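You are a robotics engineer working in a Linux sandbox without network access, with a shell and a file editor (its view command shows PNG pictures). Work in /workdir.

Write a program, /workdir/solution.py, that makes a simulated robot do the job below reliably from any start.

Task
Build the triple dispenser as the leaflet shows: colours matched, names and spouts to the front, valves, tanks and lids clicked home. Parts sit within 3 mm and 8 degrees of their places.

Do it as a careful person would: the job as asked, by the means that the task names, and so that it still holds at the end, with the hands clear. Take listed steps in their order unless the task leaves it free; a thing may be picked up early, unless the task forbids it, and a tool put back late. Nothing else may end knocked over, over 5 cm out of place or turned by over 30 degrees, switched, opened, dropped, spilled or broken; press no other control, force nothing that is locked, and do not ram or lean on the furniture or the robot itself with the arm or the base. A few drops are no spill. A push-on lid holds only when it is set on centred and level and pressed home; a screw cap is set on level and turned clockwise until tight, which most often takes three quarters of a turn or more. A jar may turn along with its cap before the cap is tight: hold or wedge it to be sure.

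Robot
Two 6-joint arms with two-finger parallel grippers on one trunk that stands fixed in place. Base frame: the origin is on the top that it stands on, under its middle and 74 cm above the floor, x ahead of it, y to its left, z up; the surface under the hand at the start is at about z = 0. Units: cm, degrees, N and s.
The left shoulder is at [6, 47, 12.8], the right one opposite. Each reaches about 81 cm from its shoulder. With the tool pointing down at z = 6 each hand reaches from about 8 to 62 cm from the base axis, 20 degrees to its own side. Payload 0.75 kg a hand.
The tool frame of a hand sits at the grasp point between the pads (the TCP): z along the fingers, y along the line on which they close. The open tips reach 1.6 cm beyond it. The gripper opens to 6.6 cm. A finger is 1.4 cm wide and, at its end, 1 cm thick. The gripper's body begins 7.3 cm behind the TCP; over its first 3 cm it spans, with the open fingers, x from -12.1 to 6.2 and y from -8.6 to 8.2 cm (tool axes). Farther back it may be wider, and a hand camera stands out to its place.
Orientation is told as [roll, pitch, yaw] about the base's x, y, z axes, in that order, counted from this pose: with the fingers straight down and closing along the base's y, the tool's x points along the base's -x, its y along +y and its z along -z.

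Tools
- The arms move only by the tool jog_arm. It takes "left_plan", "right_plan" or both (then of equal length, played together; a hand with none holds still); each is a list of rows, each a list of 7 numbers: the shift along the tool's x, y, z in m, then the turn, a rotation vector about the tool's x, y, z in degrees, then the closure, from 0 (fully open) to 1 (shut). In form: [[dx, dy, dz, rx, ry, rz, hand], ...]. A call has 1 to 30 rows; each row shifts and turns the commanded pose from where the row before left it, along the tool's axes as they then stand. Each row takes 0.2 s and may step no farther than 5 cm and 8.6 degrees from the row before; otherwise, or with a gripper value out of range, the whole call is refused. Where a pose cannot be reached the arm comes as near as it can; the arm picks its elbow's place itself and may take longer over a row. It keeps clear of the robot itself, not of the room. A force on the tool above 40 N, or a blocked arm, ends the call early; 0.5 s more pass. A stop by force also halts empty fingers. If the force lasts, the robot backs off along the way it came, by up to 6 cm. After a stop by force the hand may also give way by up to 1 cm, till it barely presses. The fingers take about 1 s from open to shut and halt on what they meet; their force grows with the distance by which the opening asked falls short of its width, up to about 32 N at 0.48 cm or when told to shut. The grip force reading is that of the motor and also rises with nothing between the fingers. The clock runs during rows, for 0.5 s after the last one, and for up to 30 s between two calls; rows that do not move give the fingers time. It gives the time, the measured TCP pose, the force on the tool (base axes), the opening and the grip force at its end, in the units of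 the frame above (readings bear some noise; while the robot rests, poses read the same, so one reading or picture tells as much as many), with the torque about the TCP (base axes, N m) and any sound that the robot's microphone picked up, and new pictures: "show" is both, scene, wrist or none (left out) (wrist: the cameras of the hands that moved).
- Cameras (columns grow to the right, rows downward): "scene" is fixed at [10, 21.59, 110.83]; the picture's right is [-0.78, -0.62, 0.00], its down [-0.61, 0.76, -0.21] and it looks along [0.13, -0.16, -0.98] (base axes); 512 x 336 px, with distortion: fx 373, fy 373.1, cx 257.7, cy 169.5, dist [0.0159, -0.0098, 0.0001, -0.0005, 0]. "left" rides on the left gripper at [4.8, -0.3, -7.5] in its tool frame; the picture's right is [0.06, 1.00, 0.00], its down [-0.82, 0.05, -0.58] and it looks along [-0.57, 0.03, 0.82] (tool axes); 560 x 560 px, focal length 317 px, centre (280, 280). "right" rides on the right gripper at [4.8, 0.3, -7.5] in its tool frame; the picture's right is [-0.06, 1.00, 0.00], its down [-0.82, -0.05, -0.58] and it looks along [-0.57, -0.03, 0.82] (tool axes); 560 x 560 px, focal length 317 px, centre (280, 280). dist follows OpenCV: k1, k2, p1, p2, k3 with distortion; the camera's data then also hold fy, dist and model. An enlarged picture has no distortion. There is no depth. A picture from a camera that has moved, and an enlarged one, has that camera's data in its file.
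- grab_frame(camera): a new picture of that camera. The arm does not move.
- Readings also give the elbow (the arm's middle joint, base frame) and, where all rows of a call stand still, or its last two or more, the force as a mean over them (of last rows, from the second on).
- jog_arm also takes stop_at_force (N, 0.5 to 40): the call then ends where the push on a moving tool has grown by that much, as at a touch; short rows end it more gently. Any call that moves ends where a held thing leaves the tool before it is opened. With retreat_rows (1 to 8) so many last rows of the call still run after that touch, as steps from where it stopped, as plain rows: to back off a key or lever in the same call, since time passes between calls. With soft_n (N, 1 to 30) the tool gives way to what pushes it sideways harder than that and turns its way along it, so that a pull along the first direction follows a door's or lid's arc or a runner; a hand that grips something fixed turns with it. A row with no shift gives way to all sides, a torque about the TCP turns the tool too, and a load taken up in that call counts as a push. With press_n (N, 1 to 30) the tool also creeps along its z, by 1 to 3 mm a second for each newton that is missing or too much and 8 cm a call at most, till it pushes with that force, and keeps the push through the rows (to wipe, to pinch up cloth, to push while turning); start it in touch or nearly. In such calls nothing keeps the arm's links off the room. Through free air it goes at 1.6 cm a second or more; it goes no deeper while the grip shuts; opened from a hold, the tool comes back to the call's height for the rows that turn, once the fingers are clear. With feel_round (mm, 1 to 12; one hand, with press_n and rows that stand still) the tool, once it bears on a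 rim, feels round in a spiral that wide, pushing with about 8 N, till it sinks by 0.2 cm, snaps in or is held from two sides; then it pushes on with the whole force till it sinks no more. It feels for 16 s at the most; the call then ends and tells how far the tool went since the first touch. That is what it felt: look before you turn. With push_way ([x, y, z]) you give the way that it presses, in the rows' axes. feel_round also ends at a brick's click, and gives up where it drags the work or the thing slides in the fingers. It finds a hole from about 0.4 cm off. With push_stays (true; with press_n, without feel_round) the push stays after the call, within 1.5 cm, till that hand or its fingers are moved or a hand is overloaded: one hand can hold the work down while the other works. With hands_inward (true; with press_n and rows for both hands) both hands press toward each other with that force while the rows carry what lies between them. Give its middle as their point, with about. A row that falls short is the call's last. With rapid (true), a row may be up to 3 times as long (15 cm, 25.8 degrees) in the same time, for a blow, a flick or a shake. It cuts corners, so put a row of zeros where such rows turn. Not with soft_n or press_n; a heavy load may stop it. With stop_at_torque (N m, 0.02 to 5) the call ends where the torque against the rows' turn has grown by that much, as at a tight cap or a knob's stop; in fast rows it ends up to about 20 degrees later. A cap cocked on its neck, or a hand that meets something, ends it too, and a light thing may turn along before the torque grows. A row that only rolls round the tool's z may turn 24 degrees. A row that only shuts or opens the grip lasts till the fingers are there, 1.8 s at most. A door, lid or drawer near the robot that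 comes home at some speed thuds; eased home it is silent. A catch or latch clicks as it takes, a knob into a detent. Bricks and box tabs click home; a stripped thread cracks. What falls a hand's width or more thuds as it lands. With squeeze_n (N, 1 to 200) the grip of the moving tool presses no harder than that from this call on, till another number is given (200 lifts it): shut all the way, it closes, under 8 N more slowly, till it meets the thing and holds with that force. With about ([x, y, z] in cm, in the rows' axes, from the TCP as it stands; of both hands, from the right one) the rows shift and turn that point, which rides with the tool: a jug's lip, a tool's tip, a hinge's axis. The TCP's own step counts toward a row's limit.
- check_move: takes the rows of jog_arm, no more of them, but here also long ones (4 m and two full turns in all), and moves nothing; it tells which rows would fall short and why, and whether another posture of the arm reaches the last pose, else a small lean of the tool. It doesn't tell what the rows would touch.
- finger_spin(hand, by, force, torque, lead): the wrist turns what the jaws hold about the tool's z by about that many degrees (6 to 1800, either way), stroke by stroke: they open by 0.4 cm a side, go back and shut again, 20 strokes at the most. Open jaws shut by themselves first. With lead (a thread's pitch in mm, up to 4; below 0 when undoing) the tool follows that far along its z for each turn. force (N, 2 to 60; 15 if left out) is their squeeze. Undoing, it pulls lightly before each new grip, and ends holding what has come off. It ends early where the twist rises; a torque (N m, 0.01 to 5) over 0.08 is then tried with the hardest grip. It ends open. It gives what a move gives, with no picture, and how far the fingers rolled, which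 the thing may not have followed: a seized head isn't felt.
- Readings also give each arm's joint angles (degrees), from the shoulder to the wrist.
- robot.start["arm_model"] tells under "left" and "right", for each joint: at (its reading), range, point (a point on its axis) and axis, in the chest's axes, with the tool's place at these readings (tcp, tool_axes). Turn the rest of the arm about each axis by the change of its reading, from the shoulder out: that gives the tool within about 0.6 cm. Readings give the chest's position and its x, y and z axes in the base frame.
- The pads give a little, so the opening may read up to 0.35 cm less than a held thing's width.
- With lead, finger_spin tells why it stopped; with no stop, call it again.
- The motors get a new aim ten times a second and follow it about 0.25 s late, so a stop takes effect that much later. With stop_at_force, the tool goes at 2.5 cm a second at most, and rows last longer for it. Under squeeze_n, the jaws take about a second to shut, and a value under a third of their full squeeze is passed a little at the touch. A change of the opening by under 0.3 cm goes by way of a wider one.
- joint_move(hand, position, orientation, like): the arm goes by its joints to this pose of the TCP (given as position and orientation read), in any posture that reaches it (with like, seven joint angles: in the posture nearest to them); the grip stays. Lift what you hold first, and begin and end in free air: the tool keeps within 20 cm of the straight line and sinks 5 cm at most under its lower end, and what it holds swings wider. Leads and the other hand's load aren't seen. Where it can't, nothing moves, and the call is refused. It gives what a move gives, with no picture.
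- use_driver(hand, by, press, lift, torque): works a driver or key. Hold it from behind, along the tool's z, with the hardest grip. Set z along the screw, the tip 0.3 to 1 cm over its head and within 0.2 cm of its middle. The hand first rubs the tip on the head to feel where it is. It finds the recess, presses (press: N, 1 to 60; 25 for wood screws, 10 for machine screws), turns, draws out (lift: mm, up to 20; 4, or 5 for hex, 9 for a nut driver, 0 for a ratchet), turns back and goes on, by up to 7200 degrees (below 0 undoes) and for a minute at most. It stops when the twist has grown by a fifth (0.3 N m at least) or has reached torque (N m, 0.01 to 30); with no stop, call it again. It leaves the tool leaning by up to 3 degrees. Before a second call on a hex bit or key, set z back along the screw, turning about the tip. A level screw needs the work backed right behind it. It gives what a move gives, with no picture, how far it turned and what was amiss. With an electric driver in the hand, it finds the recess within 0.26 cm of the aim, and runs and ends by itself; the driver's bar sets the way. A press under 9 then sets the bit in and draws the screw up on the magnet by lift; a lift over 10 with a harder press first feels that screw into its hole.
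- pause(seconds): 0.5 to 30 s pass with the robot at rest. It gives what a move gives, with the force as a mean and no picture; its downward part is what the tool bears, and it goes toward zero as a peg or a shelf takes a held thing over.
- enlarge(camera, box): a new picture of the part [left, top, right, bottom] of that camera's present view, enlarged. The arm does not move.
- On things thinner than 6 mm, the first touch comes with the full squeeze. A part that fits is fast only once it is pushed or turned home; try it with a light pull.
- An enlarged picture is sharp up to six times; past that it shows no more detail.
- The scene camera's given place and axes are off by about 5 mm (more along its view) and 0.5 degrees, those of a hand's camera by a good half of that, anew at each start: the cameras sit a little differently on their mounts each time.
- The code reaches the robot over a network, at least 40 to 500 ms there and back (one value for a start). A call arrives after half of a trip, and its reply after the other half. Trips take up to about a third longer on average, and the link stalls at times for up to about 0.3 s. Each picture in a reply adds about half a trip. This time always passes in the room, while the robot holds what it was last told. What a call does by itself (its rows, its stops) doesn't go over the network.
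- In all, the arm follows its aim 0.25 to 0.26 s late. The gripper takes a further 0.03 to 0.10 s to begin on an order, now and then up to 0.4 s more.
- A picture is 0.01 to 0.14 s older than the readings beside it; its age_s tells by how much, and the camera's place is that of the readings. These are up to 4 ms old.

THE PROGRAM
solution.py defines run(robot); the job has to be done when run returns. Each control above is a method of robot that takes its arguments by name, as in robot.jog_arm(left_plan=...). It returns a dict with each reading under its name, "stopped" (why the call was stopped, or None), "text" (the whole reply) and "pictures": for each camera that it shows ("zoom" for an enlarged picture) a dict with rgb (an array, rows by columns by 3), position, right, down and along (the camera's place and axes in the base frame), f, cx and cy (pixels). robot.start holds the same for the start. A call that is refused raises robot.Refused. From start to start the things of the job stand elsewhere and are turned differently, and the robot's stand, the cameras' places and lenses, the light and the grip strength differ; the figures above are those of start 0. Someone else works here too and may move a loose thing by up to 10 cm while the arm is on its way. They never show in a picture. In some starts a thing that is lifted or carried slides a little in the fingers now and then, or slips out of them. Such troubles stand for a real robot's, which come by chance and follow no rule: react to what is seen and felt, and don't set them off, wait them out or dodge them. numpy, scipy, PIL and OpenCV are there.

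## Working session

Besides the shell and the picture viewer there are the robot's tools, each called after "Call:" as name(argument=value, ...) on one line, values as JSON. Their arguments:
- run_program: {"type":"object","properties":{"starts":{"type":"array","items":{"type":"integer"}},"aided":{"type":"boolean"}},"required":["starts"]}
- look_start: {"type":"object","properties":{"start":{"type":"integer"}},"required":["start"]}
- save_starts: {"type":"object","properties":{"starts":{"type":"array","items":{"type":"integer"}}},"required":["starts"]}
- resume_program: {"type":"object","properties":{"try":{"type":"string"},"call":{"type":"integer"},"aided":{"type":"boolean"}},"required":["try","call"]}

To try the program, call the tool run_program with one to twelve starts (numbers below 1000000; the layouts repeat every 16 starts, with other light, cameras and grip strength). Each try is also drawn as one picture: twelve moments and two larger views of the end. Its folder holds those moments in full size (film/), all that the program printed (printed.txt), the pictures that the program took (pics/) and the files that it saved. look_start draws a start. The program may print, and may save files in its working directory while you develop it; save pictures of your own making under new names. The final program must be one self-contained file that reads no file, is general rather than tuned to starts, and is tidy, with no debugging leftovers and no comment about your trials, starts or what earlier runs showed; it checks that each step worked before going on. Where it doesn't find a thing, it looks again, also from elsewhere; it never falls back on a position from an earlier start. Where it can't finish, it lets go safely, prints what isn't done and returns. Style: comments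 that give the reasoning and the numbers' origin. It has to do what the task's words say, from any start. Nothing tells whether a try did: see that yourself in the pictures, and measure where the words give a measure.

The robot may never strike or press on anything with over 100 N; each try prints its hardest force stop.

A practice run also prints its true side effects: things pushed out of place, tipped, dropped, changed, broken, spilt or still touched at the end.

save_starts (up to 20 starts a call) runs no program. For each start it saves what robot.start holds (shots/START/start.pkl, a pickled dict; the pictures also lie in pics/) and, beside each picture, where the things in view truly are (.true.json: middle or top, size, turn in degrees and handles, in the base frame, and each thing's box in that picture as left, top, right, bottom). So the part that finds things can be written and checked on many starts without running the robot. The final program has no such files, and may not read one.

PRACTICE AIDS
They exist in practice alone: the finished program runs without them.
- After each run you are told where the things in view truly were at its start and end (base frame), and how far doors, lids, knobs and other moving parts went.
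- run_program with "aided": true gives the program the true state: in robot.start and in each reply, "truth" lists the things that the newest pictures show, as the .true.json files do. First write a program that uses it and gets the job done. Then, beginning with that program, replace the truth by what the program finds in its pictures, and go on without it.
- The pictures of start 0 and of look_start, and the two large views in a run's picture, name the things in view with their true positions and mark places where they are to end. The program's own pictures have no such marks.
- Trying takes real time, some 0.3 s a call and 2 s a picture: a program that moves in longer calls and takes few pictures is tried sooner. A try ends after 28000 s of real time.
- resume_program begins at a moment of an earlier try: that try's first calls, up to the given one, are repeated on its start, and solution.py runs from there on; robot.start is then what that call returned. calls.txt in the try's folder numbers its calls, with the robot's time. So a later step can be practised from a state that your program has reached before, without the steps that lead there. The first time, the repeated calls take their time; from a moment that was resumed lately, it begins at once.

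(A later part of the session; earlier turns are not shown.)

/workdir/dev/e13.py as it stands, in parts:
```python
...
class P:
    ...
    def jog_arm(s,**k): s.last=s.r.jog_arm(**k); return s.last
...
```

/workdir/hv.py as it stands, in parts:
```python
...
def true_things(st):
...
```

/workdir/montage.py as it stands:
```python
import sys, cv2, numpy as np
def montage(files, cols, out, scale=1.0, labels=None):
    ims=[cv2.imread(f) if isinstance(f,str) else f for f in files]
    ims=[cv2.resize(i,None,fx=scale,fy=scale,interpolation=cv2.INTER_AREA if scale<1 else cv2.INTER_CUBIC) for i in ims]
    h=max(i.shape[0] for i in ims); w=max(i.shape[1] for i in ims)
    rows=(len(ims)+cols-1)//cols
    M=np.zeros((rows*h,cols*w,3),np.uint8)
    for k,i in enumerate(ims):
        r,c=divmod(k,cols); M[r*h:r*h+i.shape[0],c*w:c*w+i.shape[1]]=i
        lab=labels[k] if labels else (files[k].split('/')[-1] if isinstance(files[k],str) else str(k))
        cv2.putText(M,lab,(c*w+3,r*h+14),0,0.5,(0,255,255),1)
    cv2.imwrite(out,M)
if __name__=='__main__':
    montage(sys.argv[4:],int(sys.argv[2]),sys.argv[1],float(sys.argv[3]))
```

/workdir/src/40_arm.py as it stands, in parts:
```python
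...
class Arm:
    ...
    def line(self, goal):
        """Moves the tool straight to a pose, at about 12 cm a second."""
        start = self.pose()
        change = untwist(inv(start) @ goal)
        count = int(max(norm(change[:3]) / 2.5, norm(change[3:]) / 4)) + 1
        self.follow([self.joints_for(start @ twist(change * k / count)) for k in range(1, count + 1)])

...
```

```bash
cd /workdir; cat plan_test.py; cat t.py; ls shots; ls shots/0; cat dev/xl.py
```

```text
from hv import *
import time
def world(st,base):
    r=Rob(start_of(st)); b=Job(r); b.columns=dict(zip(COLOURS,(8.5,0,-8.5))); b.calibration.state[:4]=*base,0,0
    b.guard=lambda side,pose:0.; n=collections.Counter(); b.last_place=None
    b.surroundings.append(Thing('leaflet',None,shift(base[0]+18,base[1]),leaflet_solids()))
    for k,P in true_things(st):
        p=Thing(k,PLAIN.get(k,COLOURS[n[k]%3]),P); n[k]+=1; p.front_known=True; p.evidence=50; b.sightings.append(p)
    b.believe(); return b
for st,base in ((12,(36.5,10)),(9,(31.5,15)),(5,(36.5,10))):
    b=world(st,base); b.search=lambda kind:None; print('start',st); t0=time.time()
    def carry(part,move,column=None):
        global t0
        print('  %-14s %s tilt %d cost %.1f ->'%(part,move.side,move.tilt,move.cost),column or (move.goal[:2,3],round(heading(move.goal))),part.pose[:2,3],'%.1fs'%(time.time()-t0)); t0=time.time()
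        if column: b.forget(part); part.pose=b.seat(part.kind,column); part.column=column; b.fitted.append(part)
        else: part.pose=move.goal; part.relays+=1
    b.carry=carry
    for kind in STEPS:
        if kind=='tank': b.clear_the_way()
        try:
            while b.open_columns(kind): b.advance(kind)
        except Trouble as e: print('  !!',e)
import pickle,json,sys,time
exec(''.join(open(f).read() for f in sorted(__import__('glob').glob('src/*.py'))))
np.set_printoptions(precision=1,suppress=True,linewidth=160)
class R: start=pickle.load(open(f'shots/0/start.pkl','rb'))
j=Job(R); j.columns=dict(zip(COLOURS,(8.5,0,-8.5)))
j.fitted=[Thing(k,PLAIN.get(k,c),j.seat(k,c)) for k in STEPS for c in COLOURS]
for x in (31.5,36.5):
  for y in (0,5,10,15):
    j.calibration.state[:4]=x,y,0,0; j.surroundings[1:]=[Thing('leaflet',None,shift(x+16,y),leaflet_solids())]
    room=Room(j.things(),lambda s,p:0); out=[]
    for kind in ('valve','tank'):
      for c in COLOURS:
        point, ahead = pinch(kind)[:3, 3], -1.3 if kind == "valve" else 0.0
        best=min((best_station(room,s,j.calibration.base()@j.seat(kind,c),[shift(ahead, 0, 2.2) @ turn(y=t) @ DOWN @ shift(*-point)],6.6,np.inf)[0]+abs(t)/12,s[0],t) for t in (-32,-40,-48,-56) for s in SHOULDERS)
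        out.append('%.1f%s%d'%best)
    print(x,y,out)
0
1
10
11
12
13
14
15
2
3
4
5
6
7
8
9
pics
start.pkl
import numpy as np
class X:
    def __init__(s,robot,side='left'): s.r=robot; s.side=side; s.p0=np.array(robot.start[side+'_position']); s.heard=''
    def go(s,rows,tag,still=2,quiet=False,**k):
        rows=rows+[(0,0,0,rows[-1][3])]*still; d=s.side
        r=s.r.jog_arm(**{d+'_plan':[[x/100,y/100,z/100,0,0,0,g] for x,y,z,g in rows]},**k); s.heard=r.get('heard') or ''; s.last=r
        if not quiet or s.heard: print(tag,np.round(r[d+'_position']-s.p0,2),np.round(r.get(d+'_mean force') or r[d+'_contact_force'],1),np.round(r[d+'_wrist_torque'],2),s.heard,(r['stopped'] or '')[:60])
        return r
```

```bash
cd /workdir; sed -n 100,114p runs/032_start1/detail.txt | cut -c1-220; sed -n 575,587p runs/032_start2/detail.txt| cut -c1-220;  sed -n 186,201p runs/032_start9/detail.txt| cut -c1-220; sed -n 478,483p runs/032_start2/calls.txt | cut -c1-400; cat hv.py
```

```text
    c137 [-0.01  0.06  0.25 -0.21 -0.24  0.13] F [0.60 3.70 2.20] step [-0.00  0.19  0.14  0.00 -0.08]
    c138 [-0.04  0.03  0.20 -0.21 -0.24  0.13] F [1.60 5.20 2.50] step [-0.00  0.19  0.14  0.00 -0.08]
    c139 [-0.04  0.07  0.14 -0.11 -0.24  0.13] F [1.50 4.40 3.00] step [-0.00  0.19  0.14  0.00 -0.08]
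    c140 [-0.04  0.05  0.07 -0.10 -0.14  0.03] F [1.60 5.50 3.40] step [-0.00  0.19  0.14  0.00 -0.08]
  pressed True
  lower [0.08 0.40] from [-0.04  0.05  0.07 -0.10 -0.14  0.03] drag 1.9
DONE o.pla r0 wedge1

== blue plate [ 15.95 -18.71] right tilt -16 cost 2.2 -> blue t242 c142 [ 73.57  51.68  46.05   4.83  66.96 -17.62]
      fit 24 table c144 64 1.00 [ 0.00  0.04 -0.08  0.02 -0.04 -0.00] [0.02 0.03 0.08]
      fit 25 table c146 79 0.00 [0.00 0.00 0.00 0.00 0.00 0.00] [0.34 0.34 0.14]
TROUBLE the blue plate is not where it was []
   TEXT c153 None ['out of reach, approached as far as the arm can: row 19 (row 19: joint 6 at its end (1 is at the shoulder); short by 0.4 cm and 7.0 degrees)']
   TEXT c155 None ['out of reach, approached as far as the arm can: row 1 (row 1: joint 6 at its end (1 is at the shoulder); short by 2.4 cm and 5.0 degrees)']
    c467 [ 0.00  0.11  0.43  0.60 -0.90 -0.17] F [ 0.80 -0.60  2.10] step [ 0.00  0.14  0.10 -0.13 -0.21]
  lower [0.15 0.40] from [ 0.00  0.11  0.43  0.60 -0.90 -0.17] drag 2.1
    c468 [ 0.05  0.07  0.27  0.31 -0.90  0.03] F [ 1.90 -1.00  2.90] step [ 0.00  0.24  0.23  0.01 -0.47]
    c469 [ 0.06  0.07  0.13  0.41 -0.80  0.03] F [ 2.00 -1.10  2.30] step [ 0.00  0.11  0.10  0.00 -0.20]
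  press 14
    c470 [ 0.05  0.05 -0.01  0.41 -0.80  0.03] F [ 1.70 -0.60  4.30] step [ 0.00  0.18  0.14 -0.01 -0.08]
   HEARD snap c471
    c471 [ 0.12 -0.01 -0.07  0.10 -0.90  0.03] F [ 4.40 -2.50 10.70] step [ 0.00  0.18  0.14 -0.01 -0.08]
  pressed True
DONE g.val l0 snap
   TEXT c480 None ['out of reach, approached as far as the arm can: row 14 (row 14: joint 6 at its end (1 is at the shoulder); short by 0.1 cm and 3.0 degrees)']
   TEXT c481 None ['out of reach, approached as far as the arm can: row 1 (row 1: joint 6 at its end (1 is at the shoulder); short by 0.4 cm and 7.0 degrees)']
   TEXT c482 None ['out of reach, approached as far as the arm can: row 1 (row 1: joint 6 at its end (1 is at the shoulder); short by 0.4 cm and 7.0 degrees)']
    c194 [ 0.02  0.02  0.15  0.16 -0.53 -0.06] F [ 1.20 -1.10  2.20] step [-0.00  0.22  0.28  0.00 -0.50]
  press 14
    c195 [ 0.00  0.03 -0.01  0.26 -0.43  0.03] F [ 1.70 -1.60  3.90] step [-0.00  0.19  0.15 -0.01 -0.07]
   HEARD snap c196
    c196 [ 0.04  0.03 -0.11  0.16 -0.43  0.02] F [ 4.00 -3.90 11.80] step [-0.00  0.19  0.15 -0.01 -0.07]
  pressed True
DONE o.val l0 snap

== blue valve [28.08 53.39] left tilt 0 cost 0.3 -> blue t326 c198 [-42.58   6.65 116.16   0.00  57.19 -42.91]
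      fit 40 table c200 87 1.00 [ 0.11 -0.00 -0.13  0.05  0.03 -0.06] [0.03 0.03 0.05]
   TEXT c201 None ['out of reach, approached as far as the arm can: row 7 (row 7: joint 6 at its end (1 is at the shoulder); short by 0.1 cm and 8.0 degrees)']
TROUBLE the left arm ended early: out of reach, approached as far as the arm can: row 7 (row 7: joint 6 at its end (1 is at the shoulder); short by 0.1 cm and 8.0 degrees) []

== green valve [19.05 35.94] left tilt 0 cost 0.1 -> green t337 c203 [-51.33  16.88 101.16   0.00  61.96 -51.67]
   TEXT c204 None ['out of reach, approached as far as the arm can: row 1 (row 1: joint 6 at its end (1 is at the shoulder); short by 0.7 cm and 7.0 degrees)']
TROUBLE the left arm ended early: out of reach, approached as far as the arm can: row 1 (row 1: joint 6 at its end (1 is at the shoulder); short by 0.7 cm and 7.0 degrees) []
478 673.5 s jog_arm
479 673.6 s grab_frame
480 679.2 s jog_arm
481 680.1 s jog_arm
482 681.2 s jog_arm
483 682.2 s jog_arm
# harness: collect (view, expected pose, others) for table parts in recorded runs
from ba import *
KIND={'name plate':'plate','rubber seal':'seal','strainer':'strainer','dosing valve':'valve','dispenser tank':'tank','tank lid':'lid'}
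def true_things(st):
    out=[]
    for t in truth_of(st):
        k=KIND.get(t['name'])
        if not k: continue
        P=shift(*t['centre'][:2])@turn(z=t['yaw']+90)
        if k=='valve': P=P@shift(x=1.3)
        if all(norm(P[:2,3]-o[1][:2,3])>1 for o in out): out.append((k,P))
    return out
if __name__=='__main__':
    cases=[]
    for run,st,base in (('014_start9',9,(31.5,15)),('014_start12',12,(36.5,10)),('014_start3',3,None),('014_start5',5,None)):
        txt=open('runs/%s/printed.txt'%run).read(); base=[float(x) for x in txt.split('base [')[1].split(']')[0].split()]
        r=Rob(start_of(st)); b=Job(r); b.columns=dict(zip(COLOURS,(8.5,0,-8.5))); b.calibration.state[:4]=base
        T=true_things(st); cols={}
        for n,side,p in pics(run):
            r.pic=p; e=b.eyes[side]; e.look()
            if n<85: b.calibrate(e,100)
            cam=e.arm.camera()
            for i,(k,P) in enumerate(T):
                c=apply(inv(cam)@P,(0,0,1)); px=e.view.pixels(c)
                if c[2]<3 or norm(c)>24 or not e.view.inside(px,30): continue
                col={'seal':'black','strainer':'white'}.get(k)
                if not col:
                    top=e.view.pixels(apply(inv(cam)@P,np.array([(x,y,{'plate':2.4,'valve':3.6,'tank':6,'lid':2.4}[k]) for x in(-.3,.3) for y in (-1.6,1.6)])))
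                    s=e.view.sample(top[:,None])[:,0]; L={c_:np.median(likeness(s,c_)) for c_ in COLOURS}; col=max(L,key=L.get)
                    if L[col]<.3: continue
                cases.append((run,n,side,k,col,p,e.white,cam,P,[(kk,PP) for j,(kk,PP) in enumerate(T) if j!=i],inv(e.arm.mount())))
        print(run,len(cases))
    pickle.dump(cases,open('hv.pkl','wb'))
```

```bash
cd /workdir; sed -n 1,125p runs/032_start2/detail.txt | cut -c1-200
```

```text
      fit 1 base True c3 485 0.94 [-0.01 -0.00  0.01 -0.17 -0.98 -1.33] [0.01 0.01 0.05]
      fit 2 base True c7 520 0.95 [ 0.02  0.02 -0.11  0.25 -0.10  0.19] [0.01 0.01 0.02]
      fit 3 base True c9 468 0.94 [-0.02  0.03 -0.01  0.41  0.09  0.09] [0.01 0.01 0.03]
      fit 4 base True c11 580 0.93 [-0.05 -0.04 -0.03 -0.30  0.23  0.04] [0.01 0.01 0.02]
      fit 5 base True c30 485 0.27 [ 0.23 -0.31  0.44 -1.66 -3.79  2.02] [0.03 0.03 0.05]
      fit 6 base True c32 466 0.96 [-0.01 -0.09 -0.01 -0.70 -0.07 -0.12] [0.01 0.02 0.02]
      fit 7 base True c34 415 0.90 [-0.04  0.02 -0.02  0.06  0.05  0.06] [0.01 0.03 0.03]
leaflet [array([52.76, 14.78])]
blue valve [27.97 55.87 -0.25] -18 50 True True
green tank [47.96 43.66 -0.06] -1 53 True True
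green lid [26.84 -5.28  0.29] 0 49 True True
green valve [18.84 32.96 -0.03] 10 50 True True
orange tank [38.71 29.11 -0.13] 3 56 True True
orange valve [23.16 43.61 -0.12] 9 70 True True
blue plate [41.64  0.51 -0.18] 100 29 False True
blue tank [33.89 42.08 -0.08] -5 39 True True
green plate [20.36 33.67  0.12] 12 10 False False
orange plate [42.71  5.58 -0.02] 92 40 True True
seal [47.17 28.78 -0.08] 0 20 True True
seal [29.02 54.38  0.06] 0 6 True False
seal [47.44 59.39 -0.06] 0 15 True True
seal [59.21 54.19 -0.01] 0 8 True True
blue lid [ 26.03 -23.07  -0.10] 0 52 True True
green plate [16.93 -9.34 -0.02] -106 29 True True
orange lid [ 27.91 -13.81   0.00] 0 46 True True
strainer [ 50.46 -15.28   0.14] 0 36 True True
strainer [48.05 -7.04 -0.02] 0 40 True True
strainer [ 44.89 -25.39  -0.14] -4 62 True True

== orange plate [42.42  5.78] left tilt 0 cost 0.9 -> orange t95 c50 [-67.62  23.49  95.90   0.00  60.61  22.01]
      fit 8 table c53 54 1.00 [ 0.00 -0.05 -0.12  0.04 -0.05 -0.00] [0.02 0.04 0.11]
      fit 9 table c55 68 1.00 [ 0.00 -0.04 -0.06  0.01 -0.01 -0.08] [0.02 0.02 0.06]
  approach (0.6,) from [-0.26 -0.06  3.75  0.25  0.28  0.05]
    c56 [-0.08 -0.10  3.13  0.16 -0.12  0.04] F [ 1.30 -1.40  1.90] step [ 0.01  0.33  0.91  0.47 -1.43]
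    c57 [-0.00 -0.06  2.29  0.17 -0.32 -0.05] F [ 1.20 -1.40  2.10] step [ 0.00  0.23  1.19  0.25 -1.45]
    c58 [-0.01 -0.01  1.52  0.17 -0.32 -0.03] F [ 1.20 -1.60  2.20] step [ 0.00  0.31  1.05  0.08 -1.32]
    c59 [ 0.01  0.14  0.50  0.58 -0.41 -0.02] F [ 0.10 -0.60  1.60] step [ 0.00  0.48  0.89  0.03 -1.33]
  lower [0.05 0.60 0.60] from [ 0.01  0.14  0.50  0.58 -0.41 -0.02] drag 2.2
    c60 [ 0.00  0.10 -0.02  0.68 -0.21 -0.01] F [-0.50  0.40  1.90] step [-0.00  0.34  0.25 -0.17 -0.65]
      fit 10 held c63 72 0.85 [-0.00 -0.06 -0.03 -0.14 -0.03 -0.09] [0.02 0.02 0.03]
      held moved [-0.05 -0.00  0.03 -0.03 -0.14  0.09] w 1.28
      fit 11 base True c65 227 0.98 [-0.06  0.03 -0.07  0.09  0.23  0.16] [0.01 0.01 0.03]
      fit 12 held c65 67 0.84 [-0.00  0.02  0.03  0.18 -0.11  0.08] [0.02 0.02 0.03]
      held moved [ 0.01 -0.00 -0.03 -0.11  0.18 -0.08] w 1.28
  approach (1.8,) from [-0.02  0.31  4.32 -0.14 -0.37  0.14]
    c66 [ 0.12  0.08  3.51 -0.27 -0.45  0.06] F [ 0.80 -0.60  1.90] step [ 0.08  0.99  0.30 -0.21 -1.38]
    c67 [-0.05  0.08  2.70 -0.07  0.05  0.26] F [ 0.60 -1.00  1.80] step [ 0.00  0.86  0.43 -0.30 -1.07]
    c68 [-0.05  0.08  1.69 -0.28 -0.05 -0.03] F [ 0.40 -1.00  2.40] step [ 0.00  0.87  0.52  0.03 -1.36]
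      fit 13 base True c69 158 0.97 [-0.01  0.03  0.02  0.12  0.07 -0.01] [0.02 0.02 0.06]
      fit 14 held c69 148 0.88 [ 0.00 -0.00  0.01  0.27  0.06  0.09] [0.02 0.01 0.02]
      held moved [-0.01  0.00 -0.01  0.06  0.27 -0.09] w 1.28
  lower [0.70 0.37 0.60] from [-0.11  0.09  1.66  0.12  0.06  0.02] drag 2.4
    c70 [-0.04  0.06  1.29  0.05  0.02 -0.05] F [ 0.10 -0.00  2.10] step [ 0.00  0.41  0.13  0.12 -0.60]
    c71 [-0.02 -0.00  1.00  0.15  0.12 -0.05] F [-0.30  0.70  1.60] step [ 0.00  0.38  0.18  0.03 -0.58]
    c72 [ 0.00 -0.05  0.75  0.14  0.02 -0.04] F [-0.00  0.30  1.60] step [ 0.00  0.22  0.28  0.04 -0.58]
  lower [0.08 0.40] from [ 0.00 -0.05  0.75  0.14  0.02 -0.04] drag 2.4
    c73 [ 0.02 -0.08  0.50  0.04  0.02 -0.04] F [ 0.30 -0.20  5.90] step [ 0.00  0.36  0.27 -0.00 -0.64]
    c74 [ 0.05 -0.03  0.30 -0.07 -0.08 -0.14] F [-1.00  0.80 15.20] step [ 0.00  0.37  0.27 -0.00 -0.63]
    c75 [ 0.05 -0.03  0.30 -0.07 -0.08 -0.13] F [-0.40 -0.10 12.90] step [-0.00 -0.19 -0.13  0.00  0.32]
  blocked
  press 12
    c76 [ 0.05 -0.03  0.30 -0.17 -0.08 -0.13] F [-0.40 -0.10 16.00] step [-0.00  0.19  0.13  0.00 -0.08]
  pressed False
      fit 15 base True c79 223 0.96 [-0.04  0.02 -0.06  0.09  0.15  0.03] [0.01 0.01 0.03]
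      fit 16 held c79 58 0.79 [-0.00  0.01 -0.00  0.05 -0.05 -0.01] [0.02 0.02 0.03]
      held moved [ 0.00 -0.00  0.00 -0.05  0.05  0.01] w 1.28
  approach (1.8,) from [ 0.08  0.14  4.10  0.11 -0.57  0.32]
    c80 [ 0.02  0.00  3.34  0.09 -0.15 -0.05] F [ 0.40 -0.70  2.00] step [-0.04  0.75  0.42 -0.27 -1.11]
    c81 [ 0.00  0.07  2.64  0.08 -0.16 -0.04] F [ 0.70 -1.10  1.90] step [ 0.00  0.59  0.68 -0.05 -1.28]
    c82 [ 0.02  0.01  1.74  0.08 -0.16 -0.13] F [ 0.20 -0.90  2.00] step [ 0.00  0.76  0.56 -0.07 -1.33]
      fit 17 base True c83 147 0.97 [-0.01  0.03  0.02  0.13  0.06  0.03] [0.02 0.03 0.06]
      fit 18 held c83 167 0.94 [ 0.00  0.00  0.01  0.28  0.04 -0.03] [0.01 0.01 0.02]
      held moved [-0.01  0.00 -0.01  0.04  0.28  0.03] w 1.28
  lower [0.70 0.37 0.60] from [-0.02 -0.02  1.70  0.51 -0.09 -0.11] drag 2.0
    c84 [ 0.01  0.05  1.27  0.51 -0.10 -0.18] F [ 0.60 -1.10  2.00] step [ 0.00  0.21  0.44  0.04 -0.80]
    c85 [-0.01  0.06  0.92  0.30 -0.20 -0.17] F [ 0.60 -1.50  1.80] step [-0.00  0.25  0.39 -0.05 -0.83]
    c86 [ 0.02  0.00  0.83  0.20 -0.20 -0.17] F [ 0.70 -1.20  2.40] step [ 0.00  0.19  0.15 -0.03 -0.43]
    c87 [ 0.02  0.01  0.62 -0.00 -0.30  0.34] F [ 0.50 -0.90  1.90] step [-0.00  0.08  0.14 -0.04 -0.26]
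  lower [0.08 0.40] from [ 0.02  0.01  0.62 -0.00 -0.30  0.34] drag 2.0
    c88 [ 0.00 -0.03  0.32 -0.00 -0.30  0.34] F [ 0.60 -1.30  2.00] step [ 0.00  0.37  0.27 -0.00 -0.64]
    c89 [ 0.01 -0.04  0.30 -0.11 -0.40  0.34] F [-0.30  0.80 14.60] step [-0.00  0.22  0.15 -0.00 -0.38]
    c90 [-0.00 -0.04  0.31 -0.11 -0.40  0.44] F [-0.20 -0.30 12.60] step [ 0.00 -0.20 -0.14  0.00  0.34]
  blocked
  press 12
    c91 [ 0.00 -0.04  0.30 -0.21 -0.50  0.45] F [ 0.50 -0.60 15.30] step [ 0.00  0.19  0.13  0.00 -0.07]
  pressed False
      fit 19 base True c94 208 0.94 [-0.04  0.00 -0.04  0.04  0.11 -0.01] [0.01 0.01 0.03]
      fit 20 held c94 68 0.66 [ 0.00  0.01  0.01  0.11 -0.02 -0.04] [0.02 0.02 0.03]
      held moved [ 0.01 -0.00 -0.01 -0.02  0.11  0.04] w 1.28
  approach (1.8,) from [-0.07 -0.24  4.11 -0.09 -0.32 -0.17]
    c95 [ 0.00 -0.02  3.41  0.16 -0.25 -0.10] F [ 0.20 -1.30  2.40] step [ 0.02  0.40  0.98  0.33 -1.27]
    c96 [ 0.01  0.04  2.59  0.06 -0.25 -0.09] F [ 0.20 -0.90  2.30] step [ 0.00  0.60  0.74 -0.00 -1.37]
    c97 [-0.00  0.06  1.79  0.15 -0.26 -0.09] F [ 0.50 -1.50  2.00] step [ 0.00  0.71  0.55 -0.06 -1.24]
      fit 21 base True c98 152 0.98 [-0.01  0.02  0.02  0.08  0.04  0.04] [0.02 0.02 0.06]
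      fit 22 held c98 165 0.92 [-0.00  0.00  0.01  0.52  0.06 -0.03] [0.01 0.01 0.02]
      held moved [-0.01  0.00 -0.01  0.07  0.52  0.03] w 1.28
  lower [0.70 0.37 0.60] from [-0.08  0.06  1.73  0.75 -0.15 -0.14] drag 2.4
    c99 [ 0.02  0.04  1.29  0.49 -0.19 -0.02] F [ 0.20 -1.10  2.00] step [ 0.00  0.23  0.42  0.08 -0.92]
    c100 [ 0.03  0.02  0.99  0.39 -0.29 -0.02] F [ 0.30 -1.20  2.00] step [ 0.00  0.27  0.37 -0.06 -0.80]
    c101 [ 0.02  0.03  0.73  0.29 -0.29 -0.01] F [ 0.40 -0.90  2.40] step [ 0.00  0.21  0.30 -0.07 -0.62]
  lower [0.08 0.40] from [ 0.02  0.17  0.73  0.29 -0.29 -0.01] drag 2.4
    c102 [ 0.09  0.06  0.41  0.08 -0.39 -0.01] F [ 0.60 -2.00  3.20] step [-0.00  0.37  0.27 -0.00 -0.64]
    c103 [ 0.09  0.07  0.36 -0.02 -0.49 -0.00] F [-0.30 -0.70 13.70] step [ 0.00  0.31  0.21 -0.00 -0.52]
    c104 [ 0.09  0.07  0.36 -0.02 -0.49 -0.00] F [ 0.10 -1.60 10.20] step [-0.00 -0.26 -0.18  0.00  0.44]
  blocked
  press 12
    c105 [ 0.09  0.07  0.36 -0.02 -0.49 -0.00] F [ 0.40 -2.30  9.80] step [ 0.00  0.19  0.13  0.00 -0.07]
    c106 [ 0.09  0.07  0.36 -0.02 -0.49 -0.00] F [-0.20 -0.90 12.50] step [ 0.00  0.19  0.13  0.00 -0.07]
    c107 [ 0.09  0.06  0.36 -0.13 -0.59  0.00] F [ 0.80 -3.80 16.00] step [ 0.00  0.19  0.13  0.00 -0.07]
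  pressed False
      fit 23 base True c110 207 0.95 [-0.01 -0.02 -0.01  0.01  0.06 -0.02] [0.01 0.01 0.03]
      fit 24 held c110 69 0.80 [ 0.00  0.01  0.01  0.26 -0.03 -0.03] [0.02 0.02 0.03]
      held moved [ 0.01  0.00 -0.01 -0.03  0.26  0.03] w 1.28
  approach (1.8,) from [-0.04  0.06  4.24  0.28 -0.08 -0.35]
    c111 [ 0.05  0.06  3.54  0.21 -0.11 -0.36] F [ 0.50 -0.80  2.20] step [-0.07  0.63  0.72  0.02 -1.46]
    c112 [ 0.04  0.10  2.64  0.11 -0.12  0.05] F [ 0.50 -0.50  2.20] step [ 0.00  0.68  0.77 -0.16 -1.52]
    c113 [-0.08  0.02  1.72 -0.19  0.19  0.24] F [ 0.40 -0.80  1.80] step [ 0.00  0.78  0.54 -0.18 -1.35]
      fit 25 base True c114 156 0.99 [-0.01  0.02  0.01  0.11  0.07  0.02] [0.02 0.03 0.05]
      fit 26 held c114 170 0.98 [-0.01 -0.01 -0.01 -0.27  0.10  0.19] [0.01 0.01 0.02]
      held moved [-0.01 -0.00  0.02  0.09 -0.27 -0.19] w 1.28
  lower [0.70 0.37 0.60] from [-0.17  0.01  1.64 -0.37  0.30  0.44] drag 2.2
    c115 [0.02 0.13 1.16 0.00 0.00 0.03] F [0.10 0.20 1.50] step [-0.00  0.43  0.11  0.26 -0.49]
    c116 [ 0.03 -0.02  0.86 -0.30 -0.10  0.03] F [ 0.50 -0.90  1.90] step [-0.00  0.43  0.10 -0.11 -0.55]
    c117 [ 0.03 -0.02  0.72 -0.20  0.00  0.13] F [ 0.10 -0.20  1.70] step [-0.00  0.19  0.04 -0.04 -0.12]
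  lower [0.08 0.40] from [ 0.03 -0.16  0.72 -0.20  0.00  0.13] drag 2.2
```

```bash
cd /workdir; d=runs/032_start2; python3 montage.py v/m.png 3 1 $d/o010.jpg $d/o012.jpg $d/o013.jpg $d/o014.jpg $d/o018.jpg $d/o016.jpg; sed -n 125,215p $d/detail.txt | cut -c1-160 | grep -v "^    c.*step" 
```

```text
  lower [0.08 0.40] from [ 0.03 -0.16  0.72 -0.20  0.00  0.13] drag 2.2
  blocked
  press 12
  pressed True
  lower [0.08 0.40] from [ 0.02 -0.03  0.33 -0.01 -0.00  0.13] drag 2.2
  blocked
      fit 27 base True c125 202 0.93 [-0.02  0.01 -0.02  0.04  0.08  0.01] [0.01 0.01 0.03]
      fit 28 held c125 69 0.83 [-0.00  0.01  0.01  0.14  0.02 -0.00] [0.01 0.02 0.03]
      held moved [ 0.01 -0.00 -0.01  0.02  0.14  0.00] w 1.28
  approach (1.8,) from [-0.00 -0.08  4.13  0.01 -0.06 -0.23]
      fit 29 base True c129 160 0.99 [-0.01  0.02  0.01  0.10  0.06  0.02] [0.02 0.02 0.05]
      fit 30 held c129 167 0.96 [ 0.00 -0.01 -0.01 -0.14  0.07  0.09] [0.01 0.01 0.02]
      held moved [-0.01  0.00  0.01  0.06 -0.14 -0.10] w 1.28
  lower [0.70 0.37 0.60] from [-0.01 -0.08  1.74  0.17  0.13 -0.14] drag 2.4
  lower [0.08 0.40] from [-0.07 -0.06  0.66 -0.12 -0.11  0.22] drag 2.4
  blocked
  press 12
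  pressed False
      fit 31 base True c141 195 0.94 [-0.01  0.01 -0.01  0.08  0.04  0.01] [0.01 0.01 0.03]
      fit 32 held c141 70 0.70 [ 0.00  0.01  0.01  0.13 -0.01 -0.06] [0.01 0.02 0.03]
      held moved [ 0.01 -0.00 -0.01 -0.01  0.13  0.06] w 1.28
  approach (1.8,) from [-0.24 -0.21  4.17 -0.04 -0.00 -0.11]
      fit 33 base True c145 141 0.99 [-0.01  0.02  0.02  0.07  0.04  0.04] [0.02 0.03 0.05]
      fit 34 held c145 174 0.94 [ 0.01 -0.01 -0.01 -0.29 -0.09 -0.07] [0.01 0.01 0.02]
      held moved [-0.01  0.00  0.01 -0.09 -0.29  0.07] w 1.28
  lower [0.70 0.37 0.60] from [-0.05  0.05  1.73 -0.04 -0.45 -0.18] drag 2.2
  lower [0.08 0.40] from [ 0.17  0.04  0.73  0.09 -0.35  0.30] drag 2.2
  blocked
  press 12
  pressed False
      fit 35 held c157 73 0.86 [-0.00 -0.02 -0.02 -0.15 -0.01 -0.04] [0.01 0.02 0.03]
      held moved [-0.01 -0.00  0.02 -0.01 -0.15  0.04] w 1.28
  approach (0.9,) from [-0.24 -0.10  3.28  0.08  0.34  0.08]
  lower [-0.70  0.35  0.30] from [-0.02  0.06  0.92  0.20 -0.19 -0.03] drag 2.0
  blocked
TROUBLE the orange plate does not go in ['try', 'wedge0', 'try', 'wedge0', 'try', 'wedge0', 'try', 'wedge1', 'try', 'wedge0', 'try', 'wedge0']

== orange plate [42.58  5.73] left tilt -8 cost 0.7 -> orange t244 c167 [-66.18  19.18 103.22  -4.10  50.32  25.71]
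      fit 36 table c169 58 1.00 [ 0.00 -0.00 -0.01  0.01 -0.00 -0.00] [0.02 0.03 0.10]
      fit 37 table c171 70 1.00 [-0.03  0.01 -0.04  0.06  0.06  0.04] [0.02 0.03 0.06]
  approach (0.6,) from [-0.06  0.05  4.14  0.16 -0.01  0.09]
  lower [0.05 0.60 0.60] from [ 0.08  0.04  0.58  0.07 -0.12  0.13] drag 2.5
      fit 38 held c179 60 0.93 [-0.00 -0.02 -0.10 -0.49 -0.10  0.02] [0.02 0.03 0.04]
      held moved [ 0.01 -0.01  0.10 -0.10 -0.49 -0.00] w 1.27
      fit 39 base True c181 188 0.97 [-0.04  0.02 -0.05  0.03  0.12  0.04] [0.01 0.02 0.03]
      fit 40 held c181 57 0.88 [ 0.00  0.02  0.02 -0.10 -0.07  0.02] [0.02 0.03 0.03]
      held moved [ 0.02 -0.00 -0.02 -0.07 -0.10 -0.01] w 1.27
  approach (1.8,) from [-0.03  0.12  4.28 -0.33 -0.49  0.42]
```

View /workdir/v/m.png

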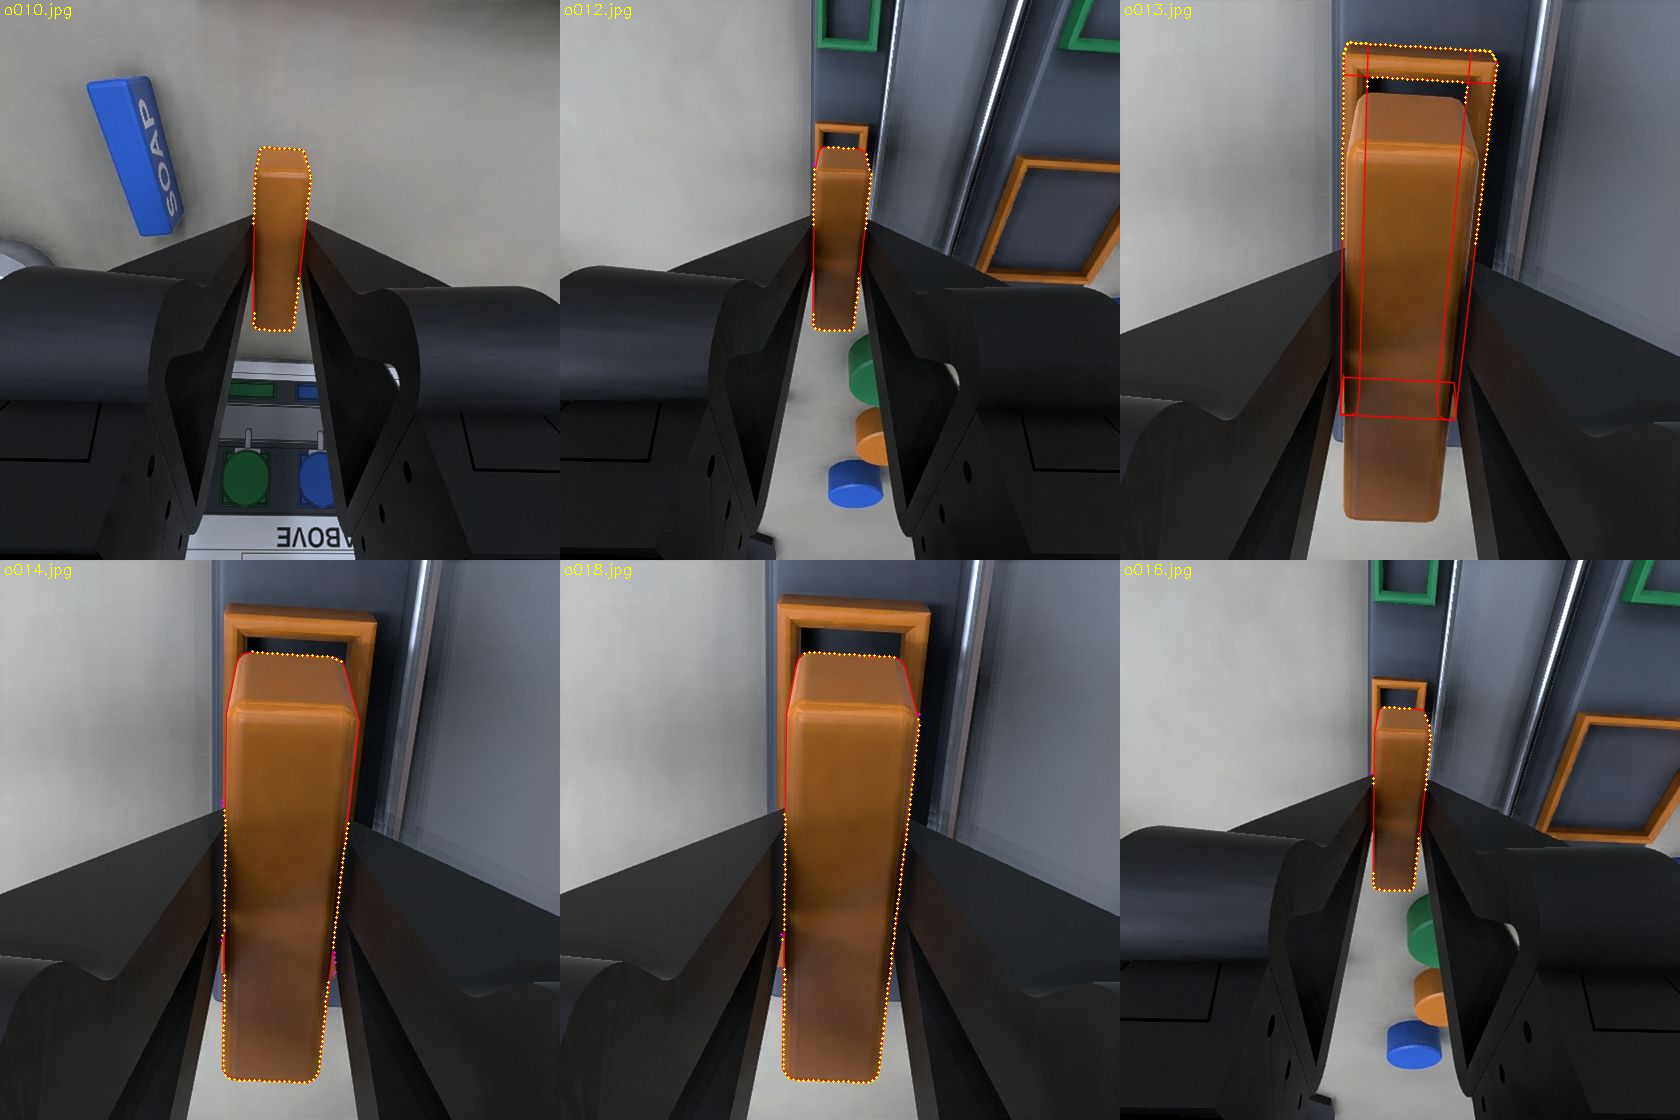

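```bash
cd /workdir; cat > an6.py <<'E'
import re,sys,glob
import numpy as np
from collections import defaultdict
res=defaultdict(list)
for f in sorted(sum([glob.glob('runs/%s_start*/detail.txt'%r) for r in sys.argv[1:]],[])):
    t=open(f).read()
    for blk in t.split('\n== ')[1:]:
        head=blk.split('\n')[0]; m=re.match(r'(\w+ )?(plate|valve|seal|tank|strainer|lid) .* (left|right) tilt (\S+) .*-> (\w+|\[)',head)
        if m.group(5)=='[': continue
        blk=blk.split('\nDONE')[0]
        for tr in blk.split('  approach (')[2:]:
            hs=re.findall(r'c\d+ \[([^\]]*)\] F \[([^\]]*)\]',tr)
            if not hs: continue
            a=np.array([[float(x) for x in h.split()]+[float(x) for x in F.split()] for h,F in hs])
            k=np.flatnonzero(a[:,8]>a[0,8]+3)
            res[m.group(2)].append('%s %s%s %s>%.2f'%(f.split('/')[1][9:],m.group(3)[0],m.group(4),'%.2f'%a[k[0],2] if len(k) else '-',a[:,2].min()))
for k,v in res.items(): print(k,' | '.join(v)); print()
E
python3 an6.py 032
```

```text
plate 0 r16 0.28>0.28 | 0 r16 0.63>0.31 | 0 r16 -0.06>-0.06 | 0 r-32 ->0.00 | 1 r0 ->0.11 | 1 r0 ->0.07 | 12 r0 ->0.00 | 12 r-16 ->-0.02 | 12 l0 ->0.10 | 2 l0 0.50>0.30 | 2 l0 0.30>0.30 | 2 l0 0.36>0.36 | 2 l0 0.51>0.33 | 2 l0 0.45>0.33 | 2 l0 0.35>0.35 | 2 l0 -0.08>-0.09 | 2 l-8 ->0.05 | 2 l16 0.24>0.24 | 2 l16 0.31>0.31 | 2 l16 0.54>0.37 | 2 l16 0.60>0.41 | 2 l16 0.40>0.39 | 2 l16 0.39>0.39 | 2 l16 0.54>0.31 | 2 l16 -0.05>-0.05 | 2 l24 ->0.09 | 3 r-16 ->0.08 | 3 l0 0.15>0.15 | 4 r-8 ->0.12 | 4 r-16 ->0.05 | 4 r-40 ->0.05 | 5 r-16 ->0.12 | 5 l0 ->0.06 | 9 r0 0.01>0.01 | 9 l0 0.46>0.02 | 9 l0 ->0.15

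valve 12 l0 -0.04>-0.04 | 12 l0 ->-0.03 | 12 l-16 ->-0.03 | 2 l0 ->-0.06 | 2 l0 ->-0.04 | 2 l0 -0.07>-0.07 | 4 l0 ->-0.06 | 4 l0 -0.05>-0.05 | 4 l0 -0.05>-0.05 | 9 l0 -0.11>-0.11

seal 12 l0 ->0.09 | 12 l0 ->0.16 | 12 l0 1.47>0.12 | 4 l0 ->0.16 | 4 l0 ->0.05 | 4 l0 ->0.09

tank 12 l0 0.36>0.26 | 12 l0 ->0.32 | 12 l-8 ->0.26 | 4 l0 ->0.20 | 4 l0 ->0.20 | 4 l-8 ->0.19

strainer 12 l0 ->0.54 | 12 r-16 ->0.60 | 12 r-40 ->0.45 | 4 l-8 ->0.47 | 4 r-16 ->0.51 | 4 r-32 ->0.52

lid 12 l-24 1.87>0.61 | 12 r-16 3.43>0.47 | 12 l0 ->0.47 | 4 r-16 ->0.53 | 4 l0 ->0.50 | 4 l-24 ->0.45
```

```bash
cd /workdir; cat > solution.py <<'E'
import numpy as np, cv2
def run(robot):
    def tr(r,tag):
        print(tag,r.get('left_position'),r.get('left_orientation'),r.get('left_grip_width'),r.get('left_mean force'),[ (t['centre'],t['yaw'],{k:v for k,v in t.items() if k not in('centre','yaw','name','box','size')}) for t in r.get('truth',[]) if t['name']=='name plate'])
    r=robot.jog_arm(left_plan=[[0,0,0,0,0,0,1]]*2,show='both'); tr(r,'held')
    p=robot.enlarge(camera='left',box=[180,100,380,300])['pictures']['zoom']; cv2.imwrite('z1.png',p['rgb'][:,:,::-1])
    r=robot.jog_arm(left_plan=[[0,0,0,0,0,0,.6]]*5,show='both'); tr(r,'open')
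    p=robot.enlarge(camera='left',box=[180,100,380,300])['pictures']['zoom']; cv2.imwrite('z2.png',p['rgb'][:,:,::-1])
E
sed -n 74,78p runs/032_start2/calls.txt
```

```text
74 132.7 s jog_arm
75 133.9 s jog_arm
76 135.1 s jog_arm
77 136.7 s jog_arm
78 137.8 s jog_arm
```

Call:
resume_program(try="032_start2", call=91, aided=true)

```text
start 2: the program ran to its end; ended at 156 s after 4 calls; force stops 0; side effects: none; picture: runs/033_start2/film.png
truly, at the start (base frame, cm): name plate middle [41.2, 0.3, 1.2], turned -171.0 degrees; rubber seal middle [59.2, 54.8, 0.5], turned 148.0 degrees; strainer middle [50.4, -15.4, 1.5], turned -110.0 degrees; name plate middle [16.5, -9.5, 1.2], turned 164.0 degrees; rubber seal middle [47.2, 29.0, 0.5], turned -23.0 degrees; strainer middle [44.7, -25.7, 1.5], turned -166.0 degrees; name plate middle [42.3, 5.5, 1.2], turned 2.0 degrees; strainer middle [47.7, -7.2, 1.5], turned 91.0 degrees; dosing valve middle [26.6, 56.5, 2.6], turned -108.0 degrees; dispenser tank middle [33.9, 42.4, 4.0], turned -87.0 degrees; tank lid middle [25.7, -23.2, 1.2], turned -142.0 degrees; dosing valve middle [17.6, 32.9, 2.6], turned -79.0 degrees; dispenser tank middle [48.1, 44.2, 4.0], turned -105.0 degrees; tank lid middle [26.4, -5.5, 1.2], turned -80.0 degrees; dosing valve middle [21.9, 43.6, 2.6], turned -81.0 degrees; dispenser tank middle [38.9, 29.5, 4.0], turned -120.0 degrees
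truly, at the end (base frame, cm): name plate middle [41.2, 0.3, 1.2], turned -171.0 degrees; rubber seal middle [59.2, 54.8, 0.5], turned 148.0 degrees; strainer middle [50.4, -15.4, 1.5], turned -110.0 degrees; name plate middle [16.5, -9.5, 1.2], turned 164.0 degrees; rubber seal middle [47.2, 29.0, 0.5], turned -23.0 degrees; strainer middle [44.7, -25.7, 1.5], turned -166.0 degrees; name plate middle [22.3, 6.5, 1.8], turned -90.0 degrees; rubber seal middle [47.2, 59.6, 0.5], turned 26.0 degrees; strainer middle [47.7, -7.2, 1.5], turned 91.0 degrees; dosing valve middle [26.6, 56.5, 2.6], turned -108.0 degrees; dispenser tank middle [33.9, 42.4, 4.0], turned -87.0 degrees; tank lid middle [25.7, -23.2, 1.2], turned -142.0 degrees; dosing valve middle [17.6, 32.9, 2.6], turned -79.0 degrees; dispenser tank middle [48.1, 44.2, 4.0], turned -105.0 degrees; tank lid middle [26.4, -5.5, 1.2], turned -80.0 degrees; dosing valve middle [21.9, 43.6, 2.6], turned -81.0 degrees
held [22.22, 6.38, 3.14] [0.8, -1.3, -91.3] 1.3 [0.25, -1.1, 15.38] [([41.2, 0.3, 1.2], -171.0, {'tilt': 0, 'foot_top_z': [0.0, 2.4]}), ([16.5, -9.5, 1.2], 164.0, {'tilt': 0, 'foot_top_z': [0.0, 2.4]}), ([22.3, 6.6, 1.9], -90.0, {'tilt': 1, 'foot_top_z': [0.6, 3.1]})]
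open [22.23, 6.37, 3.16] [0.9, -1.3, -91.3] 2.67 [0.2, -0.8, -0.02] [([41.2, 0.3, 1.2], -171.0, {'tilt': 0, 'foot_top_z': [0.0, 2.4]}), ([16.5, -9.5, 1.2], 164.0, {'tilt': 0, 'foot_top_z': [0.0, 2.4]}), ([22.3, 6.5, 1.8], -90.0, {'tilt': 0, 'foot_top_z': [0.6, 3.0]})]
```

```bash
cd /workdir; cat ba.py | head -30; grep -n "valve" runs/032_start9/detail.txt | head; cat > t.py <<'E'
import pickle,json,sys,time
exec(''.join(open(f).read() for f in sorted(__import__('glob').glob('src/*.py'))))
np.set_printoptions(precision=1,suppress=True,linewidth=160)
st=pickle.load(open(f'shots/9/start.pkl','rb'))
print(st['arm_model']['left'])
E
python3 t.py
```

```text
from dbg import *
from PIL import Image
from scipy.optimize import least_squares
class Rob:
    def __init__(s,start): s.start=start; s.pic=None
    def grab_frame(s,camera): return dict(pictures={camera:s.pic})
def pics(run):
    for f in sorted(glob.glob('/workdir/runs/%s/pics/*.png'%run)):
        n,side=os.path.basename(f)[:-4].split('_')
        if side in('left','right') and int(n)>0:
            p=json.load(open(f[:-4]+'.json')); p['rgb']=np.array(Image.open(f).convert('RGB')); yield int(n),side,p
if __name__=='__main__':
    out=[]
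    for run,st,plate_at,valve_at,stop,col in (('011_start12',12,109,146,152,'orange'),):
        r=Rob(start_of(st)); b=Job(r); b.columns=dict(zip(COLOURS,(8.5,0,-8.5))); b.calibration.state[:4]=36.4,10,0,0
        for n,side,p in pics(run):
            if n>stop: break
            r.pic=p; e=b.eyes[side]; e.look()
            if n==plate_at: b.fitted.append(Thing('plate',col,b.seat('plate',col)))
            if n==valve_at: b.fitted.append(Thing('valve',col,b.seat('valve',col)))
            ok=b.calibrate(e,100)
            if ok and not (80<n<plate_at or 123<n<valve_at): out.append((run,n,side,p,e.white,inv(e.arm.camera())@b.calibration.base(),[(q.kind,q.colour) for q in b.fitted],e.fingers(.3)))
            print(n,side,ok,b.calibration.state[:4])
    pickle.dump([o[:7]+([(s.corners,P) for s,P in o[7]],) for o in out],open('ba.pkl','wb'))
10:blue valve [28.08 53.39 -0.17] -114 49 True True
11:green valve [19.06 36.45 -0.06] 10 51 True True
14:orange valve [29.54 37.16 -0.22] 33 63 True True
22:blue valve [54.23 40.08  0.74] 23 5 False False
160:== orange valve [29.54 37.16] left tilt 0 cost 0.1 -> orange t284 c173 [-57.66  28.97  81.53   0.00  69.50 -57.90]
194:== blue valve [28.08 53.39] left tilt 0 cost 0.3 -> blue t326 c198 [-42.58   6.65 116.16   0.00  57.19 -42.91]
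199:== green valve [19.05 35.94] left tilt 0 cost 0.1 -> green t337 c203 [-51.33  16.88 101.16   0.00  61.96 -51.67]
203:== green valve [19.05 35.94] left tilt 8 cost 0.8 -> green t339 c207 [-48.32  20.03  96.45  -6.43  68.94 -46.06]
207:== green valve [19.05 35.94] left tilt -8 cost 0.8 -> green t342 c209 [-54.61  14.17 105.53   7.91  55.93 -59.13]
211:== blue valve [28.15 53.07] left tilt 8 cost 0.9 -> blue t345 c212 [-39.55  10.27 111.29  -5.66  64.71 -37.18]
{'at': [13.48, -7.8, 0.0, 95.4, -0.06, 93.02, 13.35], 'range': [[-175.0, 175.0], [-104.0, 70.0], [0.0, 0.0], [2.0, 178.0], [-175.0, 175.0], [-105.0, 126.0], [-175.0, 175.0]], 'point': [[6.0, 47.0, -4.8], [6.0, 47.0, 0.0], [6.0, 47.0, 0.0], [7.78, 46.57, 30.53], [27.21, 41.92, 31.37], [36.93, 39.59, 31.79], [36.82, 39.63, 21.32]], 'axis': [[0.0, 0.0, -1.0], [0.233, 0.9725, 0.0], [0.0, 0.0, 0.0], [0.233, 0.9725, 0.0], [-0.9716, 0.2328, -0.0419], [0.233, 0.9725, 0.0011], [0.0103, -0.0035, 0.9999]], 'slides': [False, False, False, False, False, False, False], 'tcp': [36.73, 39.66, 11.82], 'tool_axes': [[-1.0, 0.0014, 0.0095], [0.0014, 1.0, 0.0035], [-0.0095, 0.0035, -0.9999]]}
```

```bash
cd /workdir; cat dbg.py; ls runs/008_start0 runs/*/world.pkl 2>/dev/null | head -30; cat > t.py <<'E'
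from hv import *
im=np.full((900,1500,3),255,np.uint8)
col=dict(plate=(0,0,255),valve=(0,160,0),seal=(0,0,0),tank=(255,0,0),strainer=(0,180,220),lid=(200,0,200))
P=lambda x,y:(int(750-y*10),int(820-x*10))
for x in range(0,80,10): cv2.line(im,P(x,75),P(x,-75),(220,220,220)); cv2.putText(im,str(x),P(x,74),0,.5,(0,0,0))
for y in range(-70,71,10): cv2.line(im,P(0,y),P(80,y),(220,220,220)); cv2.putText(im,str(y),P(-3,y),0,.5,(0,0,0))
for s in (47,-47):
    for r in (11,62): cv2.circle(im,P(6,s),r*10,(150,150,150))
for st in range(16):
    T=true_things(st); print(st,len(T),end='; ')
    for k,p in T:
        cv2.circle(im,P(*p[:2,3]),6,col[k],-1); cv2.putText(im,str(st),P(p[0,3],p[1,3]-.8),0,.35,col[k])
for i,k in enumerate(col): cv2.putText(im,k,(1300,30+25*i),0,.7,col[k],2)
cv2.imwrite('v/m.png',im)
E
python3 t.py
```

```text
import os; os.environ["OPENBLAS_NUM_THREADS"]="1"
import glob, pickle, json, os, sys
def load_src(g, upto='99'):
    for f in sorted(glob.glob('/workdir/src/*.py')):
        if os.path.basename(f)[:2]<=upto: exec(compile(open(f).read(),f,'exec'),g)
load_src(globals())
from montage import montage
np.set_printoptions(precision=2, suppress=True, linewidth=170)
def cam_pose(pic):
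    U,_,Vt=np.linalg.svd(np.c_[pic['right'],pic['down'],pic['along']]); return frame(pic['position'],U@Vt)
def tool_pose(rd,h): return frame(rd[h+'_position'],Rotation.from_euler('xyz',rd[h+'_orientation'],degrees=True).as_matrix()@np.diag([-1.,1,-1]))
def bgr(view): return np.clip(view.image[:,:,::-1]*160,0,255).astype(np.uint8).copy()
def draw(im,view,solids,pose,col=(0,0,255),sc=1):
    for s in solids:
        Q=apply(pose,s.corners)
        if Q[:,2].min()>.3: cv2.polylines(im,[(cv2.convexHull(((view.pixels(Q)+.5)*sc-.5).astype(np.float32))*16).astype(np.int32)],True,col,1,cv2.LINE_AA,4)
def dots(im,fit,sc=1):
    for t,ok in zip(fit.targets,fit.on_edge): cv2.circle(im,tuple(int(round((a+.5)*sc-.5)) for a in t),1,(0,255,255) if ok else (255,0,255),-1)
def runlog(r): return pickle.load(open('/workdir/runs/%s/log.pkl'%r,'rb'))
class Replay:
    """stands in for the robot, from a log of pictures"""
    def __init__(s,start): s.start=start; s.next=None
    def grab_frame(s,camera): return dict(s.next['read'],pictures={camera:s.next['pic']})
def start_of(s): return pickle.load(open('/workdir/shots/%d/start.pkl'%s,'rb'))
def truth_of(s):
    T={}
    for f in glob.glob('/workdir/shots/%d/pics/*.true.json'%s):
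        for t in json.load(open(f))['things']: T[(t['name'],tuple(t['centre']))]=t
    return list(T.values())
runs/008_start12/world.pkl
0 16; 1 16; 2 16; 3 16; 4 16; 5 16; 6 16; 7 16; 8 16; 9 16; 10 16; 11 16; 12 16; 13 16; 14 16; 15 16; 
```

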